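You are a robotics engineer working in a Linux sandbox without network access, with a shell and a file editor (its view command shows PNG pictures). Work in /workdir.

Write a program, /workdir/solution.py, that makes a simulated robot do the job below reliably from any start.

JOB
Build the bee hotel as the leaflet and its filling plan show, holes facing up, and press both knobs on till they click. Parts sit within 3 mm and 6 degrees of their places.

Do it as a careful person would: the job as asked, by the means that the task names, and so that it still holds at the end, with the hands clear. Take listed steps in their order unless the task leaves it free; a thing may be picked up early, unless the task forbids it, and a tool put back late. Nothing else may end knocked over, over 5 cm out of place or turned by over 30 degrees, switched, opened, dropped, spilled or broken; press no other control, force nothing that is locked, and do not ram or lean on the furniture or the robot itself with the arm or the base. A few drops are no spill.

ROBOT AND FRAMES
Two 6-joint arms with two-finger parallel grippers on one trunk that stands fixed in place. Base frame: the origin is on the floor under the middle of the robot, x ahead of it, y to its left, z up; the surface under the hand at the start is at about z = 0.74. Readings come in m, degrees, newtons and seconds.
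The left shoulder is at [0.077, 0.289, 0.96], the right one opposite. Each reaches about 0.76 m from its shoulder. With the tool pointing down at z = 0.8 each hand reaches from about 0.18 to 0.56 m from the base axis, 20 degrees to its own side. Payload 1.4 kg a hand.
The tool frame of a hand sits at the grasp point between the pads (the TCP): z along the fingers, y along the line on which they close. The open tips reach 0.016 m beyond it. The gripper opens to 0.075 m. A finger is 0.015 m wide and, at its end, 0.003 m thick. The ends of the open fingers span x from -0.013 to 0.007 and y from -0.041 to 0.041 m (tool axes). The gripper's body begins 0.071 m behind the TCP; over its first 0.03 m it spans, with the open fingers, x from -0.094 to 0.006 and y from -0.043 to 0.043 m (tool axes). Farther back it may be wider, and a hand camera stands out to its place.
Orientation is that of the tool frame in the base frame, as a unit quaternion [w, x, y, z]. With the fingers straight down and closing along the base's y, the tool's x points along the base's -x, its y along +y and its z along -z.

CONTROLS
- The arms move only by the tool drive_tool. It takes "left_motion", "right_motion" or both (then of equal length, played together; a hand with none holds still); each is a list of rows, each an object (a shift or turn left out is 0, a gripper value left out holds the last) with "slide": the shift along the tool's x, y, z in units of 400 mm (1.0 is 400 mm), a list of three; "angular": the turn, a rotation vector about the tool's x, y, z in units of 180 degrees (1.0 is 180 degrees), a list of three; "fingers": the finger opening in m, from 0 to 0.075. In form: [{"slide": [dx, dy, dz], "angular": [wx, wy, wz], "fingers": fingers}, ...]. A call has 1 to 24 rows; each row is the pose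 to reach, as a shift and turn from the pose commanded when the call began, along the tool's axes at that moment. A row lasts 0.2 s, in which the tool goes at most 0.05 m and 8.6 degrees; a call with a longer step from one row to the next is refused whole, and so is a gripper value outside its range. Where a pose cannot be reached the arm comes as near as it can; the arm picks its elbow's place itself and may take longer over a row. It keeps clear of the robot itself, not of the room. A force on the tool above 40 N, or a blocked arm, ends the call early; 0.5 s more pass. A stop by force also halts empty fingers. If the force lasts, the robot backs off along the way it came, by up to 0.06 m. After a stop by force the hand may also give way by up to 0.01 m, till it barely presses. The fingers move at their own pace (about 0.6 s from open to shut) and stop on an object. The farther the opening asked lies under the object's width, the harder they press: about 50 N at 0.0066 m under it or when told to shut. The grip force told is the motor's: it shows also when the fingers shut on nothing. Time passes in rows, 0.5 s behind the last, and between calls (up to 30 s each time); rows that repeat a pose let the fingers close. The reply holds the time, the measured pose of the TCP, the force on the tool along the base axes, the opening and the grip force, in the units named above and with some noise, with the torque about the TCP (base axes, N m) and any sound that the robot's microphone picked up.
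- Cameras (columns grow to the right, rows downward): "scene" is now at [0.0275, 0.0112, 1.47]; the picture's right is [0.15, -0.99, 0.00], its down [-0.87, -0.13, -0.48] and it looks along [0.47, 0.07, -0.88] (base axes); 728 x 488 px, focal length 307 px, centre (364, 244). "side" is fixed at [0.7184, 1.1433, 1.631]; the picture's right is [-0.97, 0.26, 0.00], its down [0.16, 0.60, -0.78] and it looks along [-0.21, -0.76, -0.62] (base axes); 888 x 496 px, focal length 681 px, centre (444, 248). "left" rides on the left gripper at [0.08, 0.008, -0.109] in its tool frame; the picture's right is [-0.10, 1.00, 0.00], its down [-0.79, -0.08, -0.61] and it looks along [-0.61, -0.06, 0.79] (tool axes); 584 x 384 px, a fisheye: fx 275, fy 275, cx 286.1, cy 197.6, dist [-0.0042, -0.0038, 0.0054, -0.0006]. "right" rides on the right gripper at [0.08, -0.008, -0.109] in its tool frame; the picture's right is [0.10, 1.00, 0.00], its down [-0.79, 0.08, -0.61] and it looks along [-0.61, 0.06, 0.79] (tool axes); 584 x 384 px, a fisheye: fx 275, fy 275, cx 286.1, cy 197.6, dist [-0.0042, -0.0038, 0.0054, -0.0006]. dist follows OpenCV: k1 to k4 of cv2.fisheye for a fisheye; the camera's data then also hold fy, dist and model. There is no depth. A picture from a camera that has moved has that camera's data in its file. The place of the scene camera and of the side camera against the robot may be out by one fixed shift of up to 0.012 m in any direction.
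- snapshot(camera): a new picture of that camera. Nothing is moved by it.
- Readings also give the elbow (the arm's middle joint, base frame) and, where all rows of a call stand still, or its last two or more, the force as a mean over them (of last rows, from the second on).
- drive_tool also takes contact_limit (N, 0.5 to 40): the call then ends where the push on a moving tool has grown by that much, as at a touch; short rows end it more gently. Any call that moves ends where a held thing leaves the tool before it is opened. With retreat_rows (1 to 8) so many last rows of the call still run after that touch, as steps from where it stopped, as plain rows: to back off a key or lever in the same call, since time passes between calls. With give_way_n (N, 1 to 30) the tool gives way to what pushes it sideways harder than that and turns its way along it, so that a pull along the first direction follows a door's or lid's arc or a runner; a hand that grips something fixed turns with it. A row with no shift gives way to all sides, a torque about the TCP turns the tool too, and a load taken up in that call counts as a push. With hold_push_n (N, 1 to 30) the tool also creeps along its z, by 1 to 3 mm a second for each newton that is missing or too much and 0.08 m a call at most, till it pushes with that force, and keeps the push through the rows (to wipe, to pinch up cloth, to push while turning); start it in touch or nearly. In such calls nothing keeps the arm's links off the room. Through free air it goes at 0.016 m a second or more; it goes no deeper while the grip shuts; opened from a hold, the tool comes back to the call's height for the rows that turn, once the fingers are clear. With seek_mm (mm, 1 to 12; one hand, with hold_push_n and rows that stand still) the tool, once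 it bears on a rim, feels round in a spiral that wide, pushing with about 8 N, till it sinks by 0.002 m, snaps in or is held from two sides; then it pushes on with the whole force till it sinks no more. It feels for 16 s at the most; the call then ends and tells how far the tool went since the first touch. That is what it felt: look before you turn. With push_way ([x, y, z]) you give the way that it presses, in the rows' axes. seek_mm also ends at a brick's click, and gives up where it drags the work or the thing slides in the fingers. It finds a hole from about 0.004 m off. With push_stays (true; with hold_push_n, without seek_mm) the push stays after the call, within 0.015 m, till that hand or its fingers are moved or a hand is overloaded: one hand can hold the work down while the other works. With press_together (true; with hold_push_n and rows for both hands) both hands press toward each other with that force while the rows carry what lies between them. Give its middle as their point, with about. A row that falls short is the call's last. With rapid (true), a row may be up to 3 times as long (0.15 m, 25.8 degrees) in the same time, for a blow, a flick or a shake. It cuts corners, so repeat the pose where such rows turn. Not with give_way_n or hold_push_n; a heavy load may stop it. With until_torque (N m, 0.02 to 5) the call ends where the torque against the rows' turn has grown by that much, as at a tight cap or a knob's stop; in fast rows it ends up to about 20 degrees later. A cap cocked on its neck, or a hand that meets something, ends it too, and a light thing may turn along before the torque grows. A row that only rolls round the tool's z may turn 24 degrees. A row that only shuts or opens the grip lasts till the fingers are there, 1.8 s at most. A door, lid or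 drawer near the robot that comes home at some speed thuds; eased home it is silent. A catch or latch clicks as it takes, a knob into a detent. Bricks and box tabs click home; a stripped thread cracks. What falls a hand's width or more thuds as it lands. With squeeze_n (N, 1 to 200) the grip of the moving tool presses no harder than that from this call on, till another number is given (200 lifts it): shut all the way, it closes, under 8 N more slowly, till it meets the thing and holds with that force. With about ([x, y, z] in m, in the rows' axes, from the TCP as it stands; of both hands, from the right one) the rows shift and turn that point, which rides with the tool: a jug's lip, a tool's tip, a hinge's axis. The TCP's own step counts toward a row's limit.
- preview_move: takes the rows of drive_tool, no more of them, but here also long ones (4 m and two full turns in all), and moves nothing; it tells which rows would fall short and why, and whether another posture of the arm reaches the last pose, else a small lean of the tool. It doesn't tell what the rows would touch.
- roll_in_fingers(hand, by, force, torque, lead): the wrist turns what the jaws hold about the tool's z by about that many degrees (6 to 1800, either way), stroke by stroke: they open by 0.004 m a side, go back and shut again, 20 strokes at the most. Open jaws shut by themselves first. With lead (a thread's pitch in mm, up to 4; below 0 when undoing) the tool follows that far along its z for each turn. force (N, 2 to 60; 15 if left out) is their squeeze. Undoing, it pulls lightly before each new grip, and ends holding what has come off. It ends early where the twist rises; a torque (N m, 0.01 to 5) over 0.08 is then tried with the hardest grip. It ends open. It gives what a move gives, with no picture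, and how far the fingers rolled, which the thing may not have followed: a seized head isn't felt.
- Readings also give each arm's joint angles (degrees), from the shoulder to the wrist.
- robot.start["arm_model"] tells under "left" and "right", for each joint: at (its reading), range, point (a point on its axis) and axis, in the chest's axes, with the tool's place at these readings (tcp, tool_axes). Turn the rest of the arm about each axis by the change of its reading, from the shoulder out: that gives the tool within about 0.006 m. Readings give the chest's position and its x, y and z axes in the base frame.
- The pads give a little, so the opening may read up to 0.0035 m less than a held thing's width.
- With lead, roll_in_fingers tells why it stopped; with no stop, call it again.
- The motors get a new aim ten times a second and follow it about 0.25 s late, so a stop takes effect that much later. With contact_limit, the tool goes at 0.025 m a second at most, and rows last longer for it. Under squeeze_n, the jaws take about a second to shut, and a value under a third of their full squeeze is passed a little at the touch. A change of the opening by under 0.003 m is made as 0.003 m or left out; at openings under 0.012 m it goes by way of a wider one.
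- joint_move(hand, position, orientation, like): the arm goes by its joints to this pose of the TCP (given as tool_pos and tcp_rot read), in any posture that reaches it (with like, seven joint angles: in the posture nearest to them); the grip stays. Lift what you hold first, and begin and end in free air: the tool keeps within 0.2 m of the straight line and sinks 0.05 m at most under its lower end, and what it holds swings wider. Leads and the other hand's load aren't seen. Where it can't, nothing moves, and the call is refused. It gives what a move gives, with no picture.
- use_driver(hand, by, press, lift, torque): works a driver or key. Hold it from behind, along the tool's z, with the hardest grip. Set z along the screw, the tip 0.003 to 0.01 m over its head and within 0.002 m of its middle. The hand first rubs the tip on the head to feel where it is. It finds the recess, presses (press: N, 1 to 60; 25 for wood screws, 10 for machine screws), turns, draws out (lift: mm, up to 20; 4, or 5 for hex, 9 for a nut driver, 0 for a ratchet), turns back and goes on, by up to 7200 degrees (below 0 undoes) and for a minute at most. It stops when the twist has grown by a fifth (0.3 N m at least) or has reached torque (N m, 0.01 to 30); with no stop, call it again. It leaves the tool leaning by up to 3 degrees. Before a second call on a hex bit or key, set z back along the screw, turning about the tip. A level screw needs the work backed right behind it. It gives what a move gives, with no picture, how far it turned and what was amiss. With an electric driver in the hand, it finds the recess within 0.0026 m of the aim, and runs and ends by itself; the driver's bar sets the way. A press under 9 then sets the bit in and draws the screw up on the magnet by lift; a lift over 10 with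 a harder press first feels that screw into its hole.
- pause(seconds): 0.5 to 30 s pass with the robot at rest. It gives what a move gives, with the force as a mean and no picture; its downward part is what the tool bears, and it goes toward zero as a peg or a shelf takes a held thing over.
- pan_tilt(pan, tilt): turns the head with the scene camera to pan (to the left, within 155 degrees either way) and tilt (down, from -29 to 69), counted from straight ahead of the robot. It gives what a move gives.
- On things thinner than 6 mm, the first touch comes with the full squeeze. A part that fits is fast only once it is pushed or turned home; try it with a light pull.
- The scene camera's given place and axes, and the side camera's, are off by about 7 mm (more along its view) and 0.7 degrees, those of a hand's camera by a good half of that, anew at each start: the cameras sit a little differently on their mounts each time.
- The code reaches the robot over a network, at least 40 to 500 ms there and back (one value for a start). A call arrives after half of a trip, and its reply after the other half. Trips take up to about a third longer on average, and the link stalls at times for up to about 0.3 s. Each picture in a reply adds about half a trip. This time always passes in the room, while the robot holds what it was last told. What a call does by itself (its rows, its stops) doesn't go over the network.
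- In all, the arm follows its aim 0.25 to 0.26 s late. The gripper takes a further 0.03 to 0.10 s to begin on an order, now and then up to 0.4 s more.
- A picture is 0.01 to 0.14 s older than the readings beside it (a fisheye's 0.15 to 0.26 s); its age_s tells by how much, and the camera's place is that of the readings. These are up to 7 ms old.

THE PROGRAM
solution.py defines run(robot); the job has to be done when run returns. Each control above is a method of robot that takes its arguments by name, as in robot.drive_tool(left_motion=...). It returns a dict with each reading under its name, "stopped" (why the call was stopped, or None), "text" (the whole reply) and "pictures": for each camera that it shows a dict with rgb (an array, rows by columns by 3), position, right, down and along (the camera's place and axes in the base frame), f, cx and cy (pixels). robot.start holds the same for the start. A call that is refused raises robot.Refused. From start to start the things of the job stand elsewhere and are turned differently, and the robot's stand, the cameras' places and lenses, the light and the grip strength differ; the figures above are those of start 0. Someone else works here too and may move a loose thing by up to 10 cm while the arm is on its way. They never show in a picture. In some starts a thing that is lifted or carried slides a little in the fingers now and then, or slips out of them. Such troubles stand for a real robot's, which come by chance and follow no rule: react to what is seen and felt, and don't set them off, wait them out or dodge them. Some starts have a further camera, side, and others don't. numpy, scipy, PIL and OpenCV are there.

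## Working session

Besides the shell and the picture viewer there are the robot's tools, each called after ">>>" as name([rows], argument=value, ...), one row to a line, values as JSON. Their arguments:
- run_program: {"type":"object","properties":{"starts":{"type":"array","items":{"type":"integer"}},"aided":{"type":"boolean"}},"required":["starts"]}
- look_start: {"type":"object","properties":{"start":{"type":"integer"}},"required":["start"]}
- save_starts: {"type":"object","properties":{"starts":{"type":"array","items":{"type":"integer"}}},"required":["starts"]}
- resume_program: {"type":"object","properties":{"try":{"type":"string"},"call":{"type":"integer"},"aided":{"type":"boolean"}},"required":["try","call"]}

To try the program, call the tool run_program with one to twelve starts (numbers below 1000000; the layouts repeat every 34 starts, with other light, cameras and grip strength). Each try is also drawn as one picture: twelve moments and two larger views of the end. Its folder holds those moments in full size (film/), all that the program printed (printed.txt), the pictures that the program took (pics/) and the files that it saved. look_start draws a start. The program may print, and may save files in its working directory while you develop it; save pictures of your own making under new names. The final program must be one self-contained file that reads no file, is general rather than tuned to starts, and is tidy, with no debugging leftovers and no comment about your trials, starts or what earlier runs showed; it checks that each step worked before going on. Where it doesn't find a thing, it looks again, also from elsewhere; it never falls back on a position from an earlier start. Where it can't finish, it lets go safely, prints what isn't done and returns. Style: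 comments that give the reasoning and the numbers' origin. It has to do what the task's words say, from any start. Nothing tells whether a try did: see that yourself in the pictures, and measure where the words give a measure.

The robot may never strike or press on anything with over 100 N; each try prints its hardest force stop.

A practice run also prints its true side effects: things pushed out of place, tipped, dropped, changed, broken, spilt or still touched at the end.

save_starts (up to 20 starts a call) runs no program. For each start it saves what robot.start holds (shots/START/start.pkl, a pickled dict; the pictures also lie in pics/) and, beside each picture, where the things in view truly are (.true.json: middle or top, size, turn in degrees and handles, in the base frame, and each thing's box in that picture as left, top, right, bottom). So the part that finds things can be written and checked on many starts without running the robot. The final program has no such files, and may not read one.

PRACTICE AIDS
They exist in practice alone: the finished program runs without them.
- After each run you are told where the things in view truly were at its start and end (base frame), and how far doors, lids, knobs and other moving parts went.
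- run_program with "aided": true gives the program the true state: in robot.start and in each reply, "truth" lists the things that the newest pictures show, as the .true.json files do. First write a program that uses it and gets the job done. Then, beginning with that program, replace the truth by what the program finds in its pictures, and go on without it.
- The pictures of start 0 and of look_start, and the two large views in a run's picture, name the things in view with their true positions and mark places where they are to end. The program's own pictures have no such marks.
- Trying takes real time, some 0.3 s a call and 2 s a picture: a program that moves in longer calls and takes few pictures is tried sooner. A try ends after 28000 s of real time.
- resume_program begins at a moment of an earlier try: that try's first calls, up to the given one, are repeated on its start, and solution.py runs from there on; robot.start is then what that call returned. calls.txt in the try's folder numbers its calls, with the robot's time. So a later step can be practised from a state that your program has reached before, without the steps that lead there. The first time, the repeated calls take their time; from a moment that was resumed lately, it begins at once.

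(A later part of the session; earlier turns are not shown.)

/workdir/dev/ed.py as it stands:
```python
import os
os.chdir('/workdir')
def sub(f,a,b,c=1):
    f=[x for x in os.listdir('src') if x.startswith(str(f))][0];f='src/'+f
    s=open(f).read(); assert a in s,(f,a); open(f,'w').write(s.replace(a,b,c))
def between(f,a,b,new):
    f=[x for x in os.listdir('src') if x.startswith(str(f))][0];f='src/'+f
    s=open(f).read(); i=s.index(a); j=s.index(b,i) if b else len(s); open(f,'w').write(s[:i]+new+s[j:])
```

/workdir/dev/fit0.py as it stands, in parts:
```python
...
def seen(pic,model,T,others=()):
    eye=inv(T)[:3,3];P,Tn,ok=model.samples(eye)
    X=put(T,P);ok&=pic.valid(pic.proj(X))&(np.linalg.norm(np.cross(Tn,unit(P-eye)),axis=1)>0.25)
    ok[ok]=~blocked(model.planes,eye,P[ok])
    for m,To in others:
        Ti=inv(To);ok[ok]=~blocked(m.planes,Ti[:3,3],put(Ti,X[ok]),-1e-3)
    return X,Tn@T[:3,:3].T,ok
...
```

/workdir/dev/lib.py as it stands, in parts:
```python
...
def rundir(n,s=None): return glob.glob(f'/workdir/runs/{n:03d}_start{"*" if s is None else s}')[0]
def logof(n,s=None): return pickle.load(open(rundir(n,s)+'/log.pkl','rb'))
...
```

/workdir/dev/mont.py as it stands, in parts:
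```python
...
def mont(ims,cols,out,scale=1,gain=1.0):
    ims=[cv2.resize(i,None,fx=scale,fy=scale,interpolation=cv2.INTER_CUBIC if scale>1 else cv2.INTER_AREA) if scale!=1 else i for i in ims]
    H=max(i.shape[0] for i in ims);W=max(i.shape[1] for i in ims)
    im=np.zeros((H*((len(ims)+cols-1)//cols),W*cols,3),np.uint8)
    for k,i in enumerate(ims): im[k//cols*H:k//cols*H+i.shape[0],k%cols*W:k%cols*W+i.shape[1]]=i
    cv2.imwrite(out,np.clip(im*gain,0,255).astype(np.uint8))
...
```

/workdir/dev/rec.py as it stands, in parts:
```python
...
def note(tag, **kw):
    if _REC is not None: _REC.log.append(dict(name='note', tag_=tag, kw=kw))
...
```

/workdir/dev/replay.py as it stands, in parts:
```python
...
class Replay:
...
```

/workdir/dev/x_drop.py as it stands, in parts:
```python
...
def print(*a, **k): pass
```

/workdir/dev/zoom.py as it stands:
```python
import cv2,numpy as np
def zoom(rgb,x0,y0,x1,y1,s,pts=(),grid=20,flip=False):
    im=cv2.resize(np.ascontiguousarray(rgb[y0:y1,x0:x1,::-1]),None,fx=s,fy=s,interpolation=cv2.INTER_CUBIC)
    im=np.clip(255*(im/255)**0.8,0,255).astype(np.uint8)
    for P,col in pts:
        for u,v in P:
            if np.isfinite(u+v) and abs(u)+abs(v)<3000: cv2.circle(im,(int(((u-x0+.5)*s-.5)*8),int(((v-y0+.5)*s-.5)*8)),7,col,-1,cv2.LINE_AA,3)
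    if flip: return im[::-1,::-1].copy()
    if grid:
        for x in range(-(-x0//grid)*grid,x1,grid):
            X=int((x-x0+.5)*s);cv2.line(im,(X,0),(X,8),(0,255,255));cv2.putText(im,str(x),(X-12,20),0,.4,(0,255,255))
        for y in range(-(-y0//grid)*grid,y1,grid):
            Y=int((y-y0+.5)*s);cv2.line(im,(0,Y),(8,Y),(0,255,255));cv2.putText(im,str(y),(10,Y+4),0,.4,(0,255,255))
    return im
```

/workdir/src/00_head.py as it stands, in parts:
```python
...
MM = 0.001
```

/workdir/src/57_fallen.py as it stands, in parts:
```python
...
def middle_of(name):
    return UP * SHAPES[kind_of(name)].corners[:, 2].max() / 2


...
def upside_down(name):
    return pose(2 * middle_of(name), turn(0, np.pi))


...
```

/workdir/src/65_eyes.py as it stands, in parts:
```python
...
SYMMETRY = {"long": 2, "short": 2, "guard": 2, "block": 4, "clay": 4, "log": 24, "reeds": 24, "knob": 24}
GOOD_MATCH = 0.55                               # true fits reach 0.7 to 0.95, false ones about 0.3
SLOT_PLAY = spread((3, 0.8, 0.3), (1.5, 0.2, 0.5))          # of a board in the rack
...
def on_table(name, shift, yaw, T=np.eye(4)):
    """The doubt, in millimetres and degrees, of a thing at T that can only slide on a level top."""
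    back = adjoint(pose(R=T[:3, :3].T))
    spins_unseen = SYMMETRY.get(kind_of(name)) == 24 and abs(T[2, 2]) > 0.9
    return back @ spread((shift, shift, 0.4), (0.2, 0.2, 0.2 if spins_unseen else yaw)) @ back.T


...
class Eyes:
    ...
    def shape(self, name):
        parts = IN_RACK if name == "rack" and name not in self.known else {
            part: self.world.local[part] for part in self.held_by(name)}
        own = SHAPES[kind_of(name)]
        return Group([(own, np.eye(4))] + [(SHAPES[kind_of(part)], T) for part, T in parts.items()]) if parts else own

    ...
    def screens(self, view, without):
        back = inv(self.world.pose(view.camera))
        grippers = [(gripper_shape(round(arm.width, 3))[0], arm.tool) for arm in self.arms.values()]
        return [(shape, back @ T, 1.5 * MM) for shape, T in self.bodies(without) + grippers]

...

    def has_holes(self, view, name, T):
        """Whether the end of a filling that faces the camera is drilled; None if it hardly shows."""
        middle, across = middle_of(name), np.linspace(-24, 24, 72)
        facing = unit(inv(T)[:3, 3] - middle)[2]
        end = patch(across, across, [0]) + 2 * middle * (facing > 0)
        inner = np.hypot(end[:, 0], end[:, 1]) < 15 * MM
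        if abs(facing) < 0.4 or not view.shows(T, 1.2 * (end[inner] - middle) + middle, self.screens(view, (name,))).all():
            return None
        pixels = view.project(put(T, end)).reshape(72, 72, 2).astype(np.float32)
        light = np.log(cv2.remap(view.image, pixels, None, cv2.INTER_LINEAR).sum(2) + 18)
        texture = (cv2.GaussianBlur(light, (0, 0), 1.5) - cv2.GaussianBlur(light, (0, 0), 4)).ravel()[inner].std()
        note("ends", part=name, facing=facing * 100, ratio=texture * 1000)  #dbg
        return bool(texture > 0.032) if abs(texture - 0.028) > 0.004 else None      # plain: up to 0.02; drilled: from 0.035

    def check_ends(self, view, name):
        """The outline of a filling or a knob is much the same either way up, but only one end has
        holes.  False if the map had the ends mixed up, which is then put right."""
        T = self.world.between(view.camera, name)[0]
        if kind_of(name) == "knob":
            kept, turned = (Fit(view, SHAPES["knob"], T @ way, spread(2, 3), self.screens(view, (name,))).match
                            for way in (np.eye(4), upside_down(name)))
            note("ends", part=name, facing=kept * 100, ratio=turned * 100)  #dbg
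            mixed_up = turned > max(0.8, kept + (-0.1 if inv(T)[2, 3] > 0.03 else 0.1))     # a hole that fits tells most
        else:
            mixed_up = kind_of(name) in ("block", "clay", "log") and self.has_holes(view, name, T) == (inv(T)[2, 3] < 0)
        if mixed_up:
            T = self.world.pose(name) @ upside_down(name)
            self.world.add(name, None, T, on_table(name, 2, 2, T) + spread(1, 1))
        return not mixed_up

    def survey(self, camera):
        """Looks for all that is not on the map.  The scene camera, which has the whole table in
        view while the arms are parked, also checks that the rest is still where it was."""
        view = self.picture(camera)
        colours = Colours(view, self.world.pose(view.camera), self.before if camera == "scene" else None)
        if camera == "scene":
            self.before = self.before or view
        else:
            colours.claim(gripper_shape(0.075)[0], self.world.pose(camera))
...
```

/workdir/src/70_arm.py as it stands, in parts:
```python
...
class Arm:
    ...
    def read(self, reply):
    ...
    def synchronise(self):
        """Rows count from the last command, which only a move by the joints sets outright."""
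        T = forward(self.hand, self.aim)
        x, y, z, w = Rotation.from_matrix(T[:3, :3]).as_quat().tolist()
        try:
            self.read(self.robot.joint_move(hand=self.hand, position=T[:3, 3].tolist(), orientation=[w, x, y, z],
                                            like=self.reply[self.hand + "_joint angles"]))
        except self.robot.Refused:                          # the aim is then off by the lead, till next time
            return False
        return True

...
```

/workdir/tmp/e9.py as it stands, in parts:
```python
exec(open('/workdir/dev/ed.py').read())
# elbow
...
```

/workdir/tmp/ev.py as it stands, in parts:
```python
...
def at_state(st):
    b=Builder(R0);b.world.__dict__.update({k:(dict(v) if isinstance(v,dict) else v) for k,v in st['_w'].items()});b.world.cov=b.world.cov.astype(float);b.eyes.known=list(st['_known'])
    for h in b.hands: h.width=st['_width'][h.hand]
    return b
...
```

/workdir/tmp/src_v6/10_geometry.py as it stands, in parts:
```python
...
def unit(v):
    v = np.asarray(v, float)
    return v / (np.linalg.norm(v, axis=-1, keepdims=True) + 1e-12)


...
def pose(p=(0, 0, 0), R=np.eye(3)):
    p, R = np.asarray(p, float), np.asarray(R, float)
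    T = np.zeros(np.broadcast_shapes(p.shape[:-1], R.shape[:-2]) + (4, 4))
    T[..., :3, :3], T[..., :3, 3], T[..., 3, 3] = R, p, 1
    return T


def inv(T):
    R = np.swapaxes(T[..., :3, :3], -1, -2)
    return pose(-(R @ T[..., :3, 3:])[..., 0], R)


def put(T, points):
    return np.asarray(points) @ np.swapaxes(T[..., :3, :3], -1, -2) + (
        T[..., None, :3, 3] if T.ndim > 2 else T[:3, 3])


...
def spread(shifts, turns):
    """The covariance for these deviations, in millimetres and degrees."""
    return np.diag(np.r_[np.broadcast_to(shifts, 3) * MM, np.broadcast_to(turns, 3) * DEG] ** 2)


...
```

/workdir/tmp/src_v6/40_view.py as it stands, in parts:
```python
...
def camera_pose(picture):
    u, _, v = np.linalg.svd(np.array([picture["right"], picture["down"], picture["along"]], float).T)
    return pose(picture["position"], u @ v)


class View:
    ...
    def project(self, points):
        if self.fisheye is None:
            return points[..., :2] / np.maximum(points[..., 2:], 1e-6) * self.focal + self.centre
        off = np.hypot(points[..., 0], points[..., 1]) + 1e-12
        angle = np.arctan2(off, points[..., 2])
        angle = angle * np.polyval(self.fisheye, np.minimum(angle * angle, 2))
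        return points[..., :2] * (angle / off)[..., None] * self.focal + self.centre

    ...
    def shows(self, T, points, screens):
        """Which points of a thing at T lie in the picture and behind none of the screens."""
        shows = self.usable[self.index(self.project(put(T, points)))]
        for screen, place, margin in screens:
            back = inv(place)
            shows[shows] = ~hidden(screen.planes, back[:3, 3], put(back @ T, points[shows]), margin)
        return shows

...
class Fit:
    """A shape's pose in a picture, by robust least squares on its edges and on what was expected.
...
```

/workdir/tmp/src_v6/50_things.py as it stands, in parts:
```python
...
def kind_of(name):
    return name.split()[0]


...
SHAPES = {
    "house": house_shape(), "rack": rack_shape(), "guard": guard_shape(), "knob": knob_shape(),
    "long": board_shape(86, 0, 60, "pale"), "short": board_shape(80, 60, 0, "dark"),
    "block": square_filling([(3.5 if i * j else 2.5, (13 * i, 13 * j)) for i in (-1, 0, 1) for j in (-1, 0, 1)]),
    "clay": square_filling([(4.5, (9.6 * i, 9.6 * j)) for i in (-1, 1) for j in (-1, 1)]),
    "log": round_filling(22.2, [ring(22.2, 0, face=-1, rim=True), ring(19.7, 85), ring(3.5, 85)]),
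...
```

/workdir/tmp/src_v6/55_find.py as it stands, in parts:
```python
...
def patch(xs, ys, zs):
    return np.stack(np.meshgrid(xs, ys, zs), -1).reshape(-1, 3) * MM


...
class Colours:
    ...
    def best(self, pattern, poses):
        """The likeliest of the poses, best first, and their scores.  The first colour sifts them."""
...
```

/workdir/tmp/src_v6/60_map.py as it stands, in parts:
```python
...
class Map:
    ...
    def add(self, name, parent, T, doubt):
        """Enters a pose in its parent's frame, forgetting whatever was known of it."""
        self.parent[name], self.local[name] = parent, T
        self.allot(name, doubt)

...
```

```bash
cd /workdir; export OMP_NUM_THREADS=1; cat > tmp/k9.py <<'E'
exec(open('/workdir/tmp/k5.py').read().split("if __name__=='__main__':\n  for s,pic")[0])
for n,s in [(23,2),(23,7),(23,11),(23,4),(23,5),(21,120),(21,121),(21,122),(21,123)]:
    L=logof(n,s);R=Replay(n,s);P=[e for e in R.L if e['name']=='snapshot'];out=[]
    for e in L:
        if e['name']!='note': continue
        k=e['kw']
        if e['tag_']=='state': st=k
        if e['tag_']=='fit' and k['name'].startswith('knob') and k['_cam'][0]!='s' and k['match']>.6 and st['_w']['parent'].get(k['name']) is None and np.linalg.norm(k['_pose'][:3,3])<.3:
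            b=at_state(st);cam=k['_cam'].split()[0];v=View(dict(P[k['pic']-1]['rep']['pictures'][cam],rgb=cv2.imread(R.F[k['pic']-1])[...,::-1].copy()),k['_cam']);T=k['_pose']
            a,c=(Fit(v,SHAPES['knob'],T@w,spread(2,3),b.eyes.screens(v,(k['name'],))).match for w in (np.eye(4),upside_down('knob')))
            U=b.world.pose(v.camera)@T
            out.append(f"p{k['pic']} z{U[2,2]:.0f} f{unit(inv(T)[:3,3])[2]:.1f} {a:.2f}/{c:.2f}")
    print(n,s,' | '.join(out))
E
python3 tmp/k9.py
```

```text
23 2 p133 z1 f0.9 1.00/0.72 | p134 z1 f0.8 1.00/0.67 | p139 z0 f0.3 1.00/0.55 | p145 z1 f0.8 1.00/0.64 | p162 z1 f1.0 1.00/0.77 | p163 z1 f0.9 0.98/0.71 | p167 z1 f0.8 0.94/0.69
23 7 p29 z1 f0.9 1.00/0.68 | p35 z1 f0.9 1.00/0.72 | p144 z1 f0.9 1.00/0.64 | p145 z1 f0.8 1.00/0.57 | p150 z0 f1.0 0.94/0.49 | p156 z1 f0.7 0.98/0.44 | p162 z1 f0.6 1.00/0.55
23 11 p310 z1 f0.9 1.00/0.65 | p311 z1 f0.8 1.00/0.57 | p315 z1 f0.5 1.00/0.61 | p322 z1 f0.8 0.63/0.51 | p323 z1 f0.8 0.90/0.61 | p326 z1 f0.8 0.67/0.47 | p329 z1 f0.8 0.78/0.60 | p333 z1 f0.7 0.80/0.94 | p345 z1 f0.9 1.00/1.00 | p346 z1 f0.8 0.94/0.88 | p357 z1 f0.9 1.00/0.84 | p359 z1 f1.0 0.92/0.80 | p360 z1 f0.9 1.00/0.68 | p374 z1 f1.0 0.93/0.85 | p375 z1 f0.9 1.00/0.86 | p384 z1 f0.9 0.63/0.41 | p388 z0 f0.3 1.00/0.43 | p389 z-0 f0.5 1.00/0.51 | p392 z0 f0.3 1.00/0.53 | p395 z0 f1.0 1.00/0.49
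23 4 p163 z1 f0.9 1.00/0.72 | p164 z1 f0.8 0.92/0.58 | p169 z1 f0.8 1.00/0.67 | p170 z1 f0.7 0.96/0.66
23 5 p172 z1 f0.8 1.00/0.55 | p178 z1 f0.8 1.00/0.62
21 120 p29 z1 f0.9 1.00/0.62 | p90 z1 f0.7 1.00/0.60 | p96 z1 f0.5 0.94/0.59
21 121 p92 z1 f0.9 1.00/0.75 | p93 z1 f0.8 1.00/0.65 | p98 z1 f0.9 1.00/0.65 | p99 z1 f0.8 1.00/0.60 | p102 z1 f0.9 1.00/0.74 | p104 z1 f0.9 1.00/0.57 | p105 z1 f0.8 1.00/0.76
21 122 p92 z1 f0.9 1.00/0.65 | p93 z1 f0.8 1.00/0.57 | p98 z1 f0.9 1.00/0.75 | p99 z1 f0.8 1.00/0.60
21 123 p29 z1 f0.9 1.00/0.66 | p35 z1 f0.9 1.00/0.82 | p89 z1 f0.8 1.00/0.78 | p90 z1 f0.7 0.92/0.65 | p96 z1 f0.5 0.88/0.48 | p101 z1 f1.0 1.00/0.73 | p102 z1 f0.9 0.97/0.68
```

```bash
cd /workdir; export OMP_NUM_THREADS=1; python3 - <<'E'
s=open('tmp/k9.py').read()
s=s.replace("            U=b.world","""            middle=middle_of('knob');facing=unit(inv(T)[:3,3]-middle)[2];across=np.linspace(-24,24,72);end=patch(across,across,[0])+2*middle*(facing>0);r=np.hypot(end[:,0],end[:,1])/MM
            light=np.log(cv2.remap(v.image,v.project(put(T,end)).reshape(72,72,2).astype(np.float32),None,cv2.INTER_LINEAR).sum(2)+18)
            a=(cv2.GaussianBlur(light,(0,0),1.5)-cv2.GaussianBlur(light,(0,0),4)).ravel()[r<7].std();light=light.ravel();c=light[(r>6.5)&(r<9)].mean()-light[r<4].mean()
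            U=b.world""").replace("a,c=(Fit","a,c=0,0;(Fit").replace("{a:.2f}/{c:.2f}","{a*1000:.0f}/{c*100:.0f}").replace(" z{U[2,2]:.0f}","")
exec(s)
E
```

```text
23 2 p133 f0.9 22/-1 | p134 f0.8 22/5 | p139 f0.3 26/6 | p145 f0.8 42/-5 | p162 f1.0 27/-14 | p163 f0.9 24/-3 | p167 f0.8 36/3
23 7 p29 f0.9 23/1 | p35 f0.9 30/-15 | p144 f0.9 24/-1 | p145 f0.8 28/12 | p150 f1.0 34/-7 | p156 f0.7 24/5 | p162 f0.6 56/4
23 11 p310 f0.9 18/-1 | p311 f0.8 27/6 | p315 f0.5 44/-5 | p322 f0.8 36/-14 | p323 f0.8 71/-17 | p326 f0.8 79/-21 | p329 f0.8 238/91 | p333 f0.7 101/-31 | p345 f0.9 222/86 | p346 f0.8 218/22 | p357 f0.9 245/76 | p359 f1.0 243/106 | p360 f0.9 189/-5 | p374 f1.0 307/102 | p375 f0.9 267/66 | p384 f0.9 17/-1 | p388 f0.3 23/-15 | p389 f0.5 38/-2 | p392 f0.3 14/3 | p395 f1.0 61/-1
23 4 p163 f0.9 21/-13 | p164 f0.8 36/-9 | p169 f0.8 17/4 | p170 f0.7 38/8
23 5 p172 f0.8 30/11 | p178 f0.8 27/3
21 120 p29 f0.9 22/7 | p90 f0.7 33/5 | p96 f0.5 47/8
21 121 p92 f0.9 22/-2 | p93 f0.8 17/9 | p98 f0.9 14/4 | p99 f0.8 22/9 | p102 f0.9 20/-7 | p104 f0.9 22/-7 | p105 f0.8 34/4
21 122 p92 f0.9 18/-1 | p93 f0.8 31/5 | p98 f0.9 19/1 | p99 f0.8 29/-0
21 123 p29 f0.9 17/4 | p35 f0.9 26/-12 | p89 f0.8 17/-7 | p90 f0.7 20/-4 | p96 f0.5 43/-2 | p101 f1.0 17/-13 | p102 f0.9 26/-2
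```

```bash
cd /workdir; export OMP_NUM_THREADS=1; cat > tmp/e10.py <<'E'
exec(open('/workdir/dev/ed.py').read())
between('65','    def has_holes(self','    def survey(self','''    def check_ends(self, view, name):
        """The outline of a filling or a knob is much the same either way up, but only one end has
        holes.  False if the map had the ends mixed up, which is then put right."""
        if kind_of(name) not in DRILLED:
            return True
        drilled_end, radius, plain, drilled = DRILLED[kind_of(name)]
        T, middle, across = self.world.between(view.camera, name)[0], middle_of(name), np.linspace(-24, 24, 72)
        facing = unit(inv(T)[:3, 3] - middle)[2]
        end = patch(across, across, [0]) + 2 * middle * (facing > 0)
        inner = np.hypot(end[:, 0], end[:, 1]) < radius
        if abs(facing) < 0.4 or not view.shows(T, 1.2 * (end[inner] - middle) + middle, self.screens(view, (name,))).all():
            return True
        pixels = view.project(put(T, end)).reshape(72, 72, 2).astype(np.float32)
        light = np.log(cv2.remap(view.image, pixels, None, cv2.INTER_LINEAR).sum(2) + 18)
        texture = (cv2.GaussianBlur(light, (0, 0), 1.5) - cv2.GaussianBlur(light, (0, 0), 4)).ravel()[inner].std()
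        note("ends", part=name, facing=facing * 100, ratio=texture * 1000)  #dbg
        if texture > plain if facing * drilled_end > 0 else texture < drilled:
            return True
        T = self.world.pose(name) @ upside_down(name)
        self.world.add(name, None, T, on_table(name, 2, 2, T) + spread(1, 1))
        return False

''')
sub('65','''GOOD_MATCH =''','''# Which end has holes and within what radius; the most texture that a plain end shows there, and the
# least that a drilled one does (the spread of the brightness's logarithm at the scale of the holes).
DRILLED = {"knob": (-1, 7 * MM, 0.08, 0.1), **dict.fromkeys(("block", "clay", "log"), (1, 15 * MM, 0.024, 0.032))}
GOOD_MATCH =''')
E
python3 tmp/e10.py; python3 - <<'E'
exec(open('/workdir/dev/lib.py').read())
for s in range(12):
    L=logof(23,s);p=0;seen=[]
    for e in L[1:]:
        if e['name']=='snapshot':
            p+=1
            for x in e['rep'].get('truth',[]):
                if 'reed' in x['name'] and x.get('tilt',0)>170 and e['kw']['camera']!='scene': seen.append((p,x['centre']))
    print(s,seen[:1],seen[-1:],len(seen))
E
```

```text
0 [] [] 0
1 [(145, [0.506, -0.36, 0.931])] [(153, [0.467, -0.05, 0.79])] 7
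2 [(88, [0.413, -0.148, 0.932])] [(170, [0.419, -0.151, 0.79])] 60
3 [] [] 0
4 [(142, [0.45, -0.162, 0.93])] [(173, [0.409, 0.059, 0.79])] 27
5 [] [] 0
6 [(149, [0.437, -0.15, 0.931])] [(186, [0.361, 0.11, 0.79])] 32
7 [] [] 0
8 [(146, [0.465, -0.172, 0.937])] [(275, [0.507, -0.002, 0.79])] 107
9 [] [] 0
10 [] [] 0
11 [(265, [0.517, -0.052, 0.934])] [(398, [0.517, -0.048, 0.79])] 207
```

```bash
cd /workdir; export OMP_NUM_THREADS=1; python3 - <<'E'
exec(open('/workdir/dev/lib.py').read())
ims=[]
for s,p in ((2,90),(1,153),(6,157),(11,268)):
    F=sorted((f for f in glob.glob(rundir(23,s)+'/pics/*.png') if not os.path.basename(f).startswith('000')),key=lambda f:int(os.path.basename(f).split('_')[0]))
    k=[e['kw'] for e in logof(23,s) if e['name']=='note' and e['tag_']=='fit' and e['kw']['pic']==p and 'reed' in e['kw']['name']][0];x,y=k['_px'].mean(0).astype(int)
    im=cv2.imread(F[p-1]);im=cv2.copyMakeBorder(im,70,70,70,70,0)[y:y+140,x:x+140];ims.append(cv2.resize(im,None,fx=2.5,fy=2.5,interpolation=cv2.INTER_CUBIC)[::-1,::-1])
mont(ims,4,'/workdir/tmp/a.png')
E
```

```text
Traceback (most recent call last):
  File "<stdin>", line 5, in <module>
IndexError: list index out of range
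```

View /workdir/tmp/a.png

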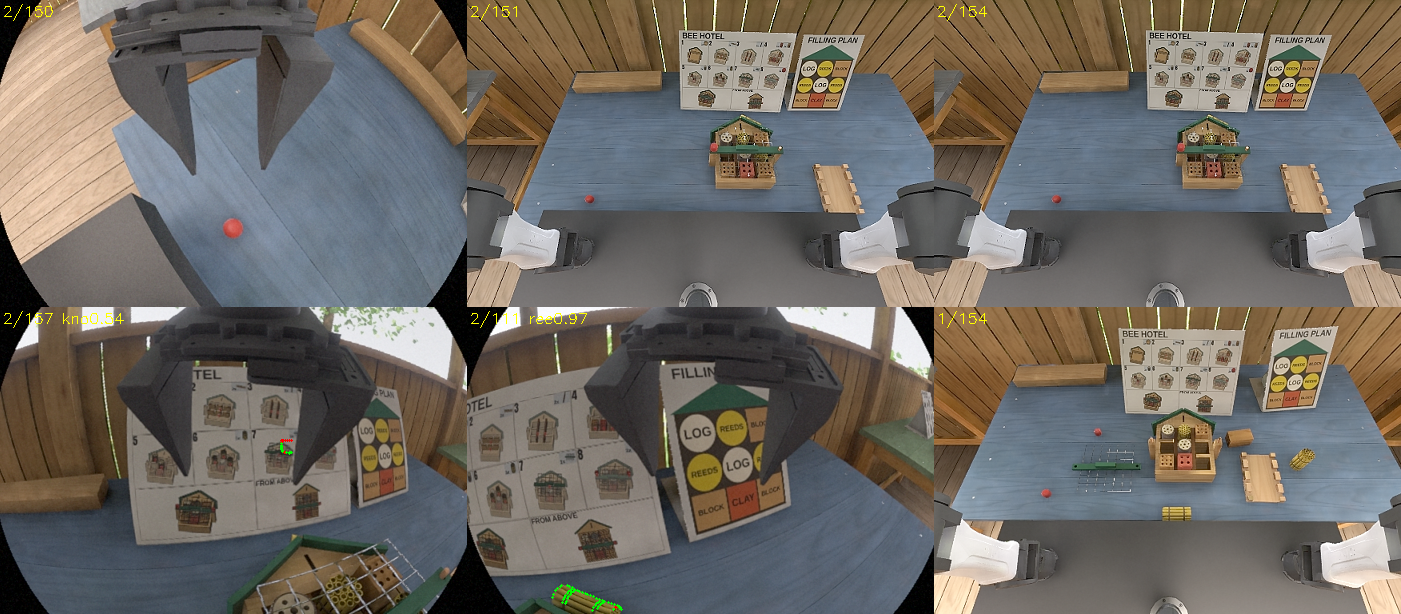

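```bash
cd /workdir; export OMP_NUM_THREADS=1; python3 - <<'E'
exec(open('/workdir/dev/lib.py').read())
ims=[]
for s,p in ((2,90),(2,104),(6,157),(11,268)):
    F=sorted((f for f in glob.glob(rundir(23,s)+'/pics/*.png') if not os.path.basename(f).startswith('000')),key=lambda f:int(os.path.basename(f).split('_')[0]))
    S=[e for e in logof(23,s) if e['name']=='snapshot'];e=S[p-1];cam=e['kw']['camera'];im=cv2.imread(F[p-1]);v=View(dict(e['rep']['pictures'][cam],rgb=im[...,::-1].copy()),cam)
    for t in e['rep']['truth']:
        if 'reed' in t['name'] and cam!='scene' and np.linalg.norm(np.array(t['centre'])-e['rep']['pictures'][cam]['position'])<.33:
            x,y=v.project(put(inv(camera_pose(e['rep']['pictures'][cam])),np.array(t['centre'])+[0,0,.04])).astype(int)
            c=cv2.copyMakeBorder(im,50,50,50,50,0)[y:y+100,x:x+100]
            if c.shape[:2]!=(100,100): continue
            c=cv2.resize(c,None,fx=2.6,fy=2.6,interpolation=cv2.INTER_CUBIC)[::-1,::-1].copy();cv2.putText(c,f"{s}/{p} t{t.get('tilt')}",(2,16),0,.6,(0,255,255),1);ims.append(c)
mont(ims[:6],6,'/workdir/tmp/a.png')
E
```

```text
(no output)
```

View /workdir/tmp/a.png

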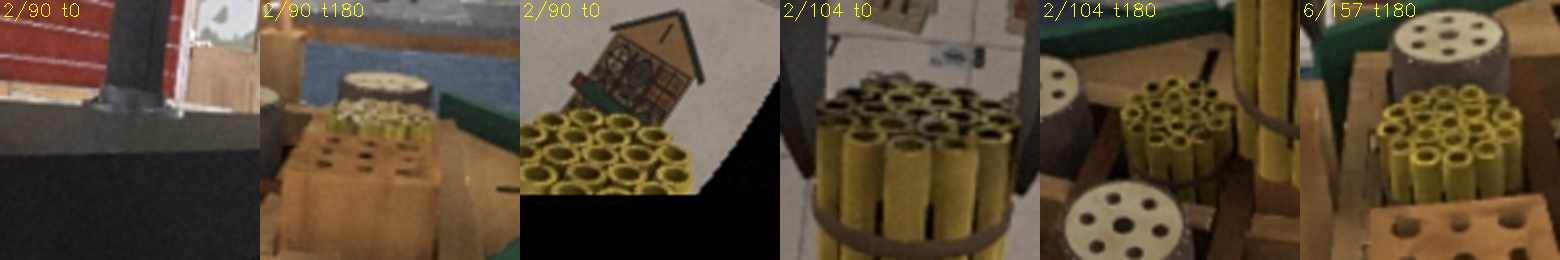

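```bash
cd /workdir; export OMP_NUM_THREADS=1; python3 - <<'E'
exec(open('/workdir/dev/lib.py').read())
ims=[]
for s in (4,6,11):
    F=sorted((f for f in glob.glob(rundir(23,s)+'/pics/*.png') if not os.path.basename(f).startswith('000')),key=lambda f:int(os.path.basename(f).split('_')[0]))
    S=[e for e in logof(23,s) if e['name']=='snapshot'];best={}
    for p,e in enumerate(S):
        cam=e['kw']['camera']
        if cam=='scene' or p<130: continue
        C=camera_pose(e['rep']['pictures'][cam])
        for t in e['rep']['truth']:
            if 'reed' in t['name'] and t.get('tilt') in (0,1,179,180) and t['centre'][2]<.795:
                top=np.array(t['centre'])+[0,0,.042];d=C[:3,3]-top;q=put(inv(C),top);sc=unit(d)[2]**2/np.linalg.norm(d)*(unit(q)[2]>.85)*(np.linalg.norm(d)>.15)
                k=t['tilt']>90
                if sc>best.get(k,(0,))[0]: best[k]=(sc,p,cam,q)
    for k in (False,True):
        sc,p,cam,q=best[k];im=cv2.imread(F[p]);v=View(dict(S[p]['rep']['pictures'][cam],rgb=im[...,::-1].copy()),cam);x,y=v.project(q).astype(int)
        c=cv2.resize(cv2.copyMakeBorder(im,55,55,55,55,0)[y:y+110,x:x+110],None,fx=2.4,fy=2.4,interpolation=cv2.INTER_CUBIC)[::-1,::-1].copy();cv2.putText(c,f"{s}/{p+1} t{180*k}",(2,16),0,.6,(0,255,255),1);ims.append(c)
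mont(ims[:6],6,'/workdir/tmp/a.png')
E
```

```text
(no output)
```

View /workdir/tmp/a.png

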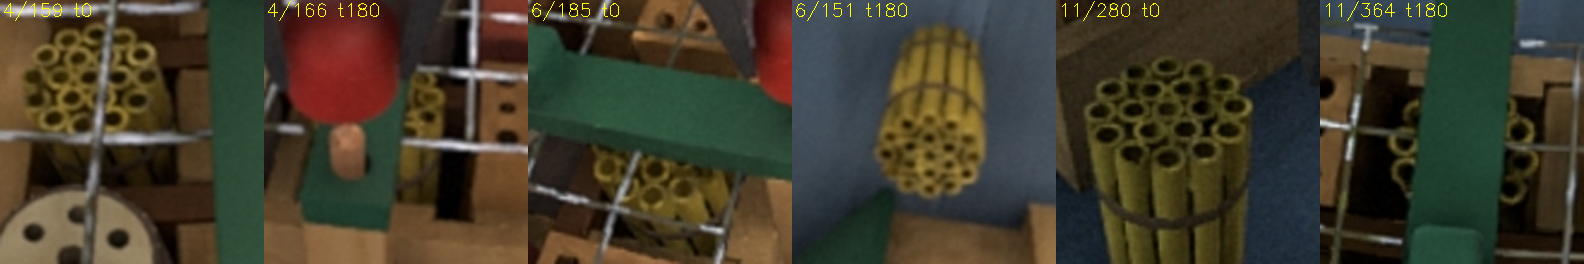

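```bash
cd /workdir && cat dev/mk.sh && dev/mk.sh && python3 -m py_compile solution.py && wc -l src/*.py solution.py && cat dev/opt.py dev/rec.py dev/x_drop.py
```

```text
#!/bin/bash
# mk.sh [extra dev files]: builds solution.py with the recorder
cd /workdir; cat src/*.py "$@" dev/opt.py dev/rec.py > solution.py; python3 -c "import ast;ast.parse(open('solution.py').read())"
    15 src/00_head.py
    75 src/10_geometry.py
    76 src/20_kin.py
   158 src/30_shape.py
   150 src/40_view.py
   115 src/50_things.py
   123 src/55_find.py
   136 src/57_fallen.py
    95 src/60_map.py
   272 src/65_eyes.py
   142 src/70_arm.py
   148 src/80_plan.py
   181 src/82_hand.py
   186 src/86_insert.py
   273 src/90_build.py
  2188 solution.py
  4333 total
DBG = {}
def _setup(robot):
    pass


# ---- development only: records every call for offline replay
import pickle as _pk, traceback as _tb, time as _tm
_REC = None
def note(tag, **kw):
    if _REC is not None: _REC.log.append(dict(name='note', tag_=tag, kw=kw))
def off(T): return (motion_of(T) / np.r_[[MM] * 3, [DEG] * 3]).round(1)
def note_fit(eyes, view, name, fit, lw):
    note('fit', name=name, match=round(float(fit.match), 2), n=fit.samples, lw=bool(np.ndim(lw)), pic=_REC.npic,
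         _px=getattr(fit, 'pixels', np.zeros((0, 2))).astype(np.float32), _on=getattr(fit, 'on_edge', None), _pose=fit.pose, _cam=view.camera)
def note_state(eyes):
    w = eyes.world
    note('state', _w=dict(parent=dict(w.parent), local=dict(w.local), slot=dict(w.slot), cov=w.cov.astype(np.float32), angles=dict(w.angles), zero=dict(w.zero)),
         _known=list(eyes.known), _close=set(eyes.seen_close), _width={h: a.width for h, a in eyes.arms.items()}, _pic=_REC.npic)
class _Rec:
    def __init__(s, robot):
        s.r = robot; s.start = robot.start; s.Refused = robot.Refused; s.log = []; s.npic = 0; s.add('start', {}, robot.start); s.t0=_tm.time()
    def add(s, name, kw, rep):
        d = dict(rep); d['pictures'] = {c: {k: v for k, v in p.items() if k != 'rgb'} for c, p in rep.get('pictures', {}).items()}
        s.npic += name == 'snapshot'
        s.log.append(dict(name=name, kw=kw, rep=d, wall=_tm.time()))
    def __getattr__(s, name):
        f = getattr(s.r, name)
        def call(**kw):
            try: rep = f(**kw)
            except s.Refused as e:
                s.log.append(dict(name=name, kw=kw, refused=str(e))); raise
            s.add(name, kw, rep); return rep
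        return call
_run = run
def run(robot):
    global _REC
    _REC = rec = _Rec(robot)
    _setup(robot)
    try: _run(rec)
    except Exception:
        note('EXC', text=_tb.format_exc()); raise
    finally:
        _pk.dump(rec.log, open('log.pkl', 'wb'))


# development only: drops parts on purpose, and lets the normal program recover
_rng = None
_old_rise, _old_travel, _old_init = Hand.rise, Hand.travel, Builder.__init__
_drops = collections.Counter()
def _init(self, robot):
    global _rng
    _rng = np.random.default_rng(int(robot.start["left_tool_pos"][0] * 1e4))
    _old_init(self, robot)
Builder.__init__ = _init
def _drop(hand, mode):
    part = hand.part
    note("DROP", part=part, mode=mode, at=hand.world.pose(part)[:3, 3] / MM)
    _drops[part] += 1
    hand.grip(min(hand.width + 0.02, 0.075)); hand.eyes.forget(part); hand.weight = 0
    raise Setback("dropped on purpose " + part)
def _rise(self):
    if self.part and not _drops[self.part] and not getattr(self, "_fresh", None) is self.gripped:
        self._fresh = self.gripped
        p = DBG.get("p", {}).get(kind_of(self.part), 0.4)
        u = _rng.uniform()
        if u < p * 0.8:
            T = shifted(self.tool, UP * _rng.uniform(0.03, 0.1))
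            self.glide(T, STEADY)
            T = T @ pose(R=turn(0, _rng.normal() * 10 * DEG) @ turn(1, _rng.normal() * 10 * DEG))
            self.glide(T, STEADY)
            _drop(self, "low")
        elif u < p:
            _old_rise(self)
            at, house = self.tool[:3, 3], self.world.pose("house")[:3, 3]
            t = _rng.uniform(0.1, 0.6)
            self.travel(self.angles_for(shifted(self.tool, (house - at) * [t, t, 0])))
            _drop(self, "way")
    _old_rise(self)
Hand.rise = _rise
# gives a part up after some turns, so that the try goes on to further drops
MOST_SETBACKS = 200
_given_up, _turns = set(), collections.Counter()
_old_advance, _old_choose, _old_look = Builder.advance, Builder.choose, Builder.look_for
def _advance(self, seats):
    for p in sorted(self.eyes.once_lost - _given_up):
        if not (p in self.eyes.known and self.world.parent[p] == "house"):
            _turns[p] += 1
            if _turns[p] > 9:
                note("GIVEUP", part=p); _given_up.add(p)
                for seat in seats:
                    if seat.kind == kind_of(p): seat.filled = True; return
    _turns["all"] += 1
    if _turns["all"] > 75:
        for seat in seats: seat.filled = True
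        return
    _old_advance(self, seats)
def _choose(self, seats):
    saved = self.eyes.known
    self.eyes.known = [n for n in saved if n not in _given_up]
    try: return _old_choose(self, seats)
    finally: self.eyes.known = saved
def _look(self, names): return _old_look(self, [n for n in names if n not in _given_up])
Builder.advance, Builder.choose, Builder.look_for = _advance, _choose, _look
def print(*a, **k): pass
```

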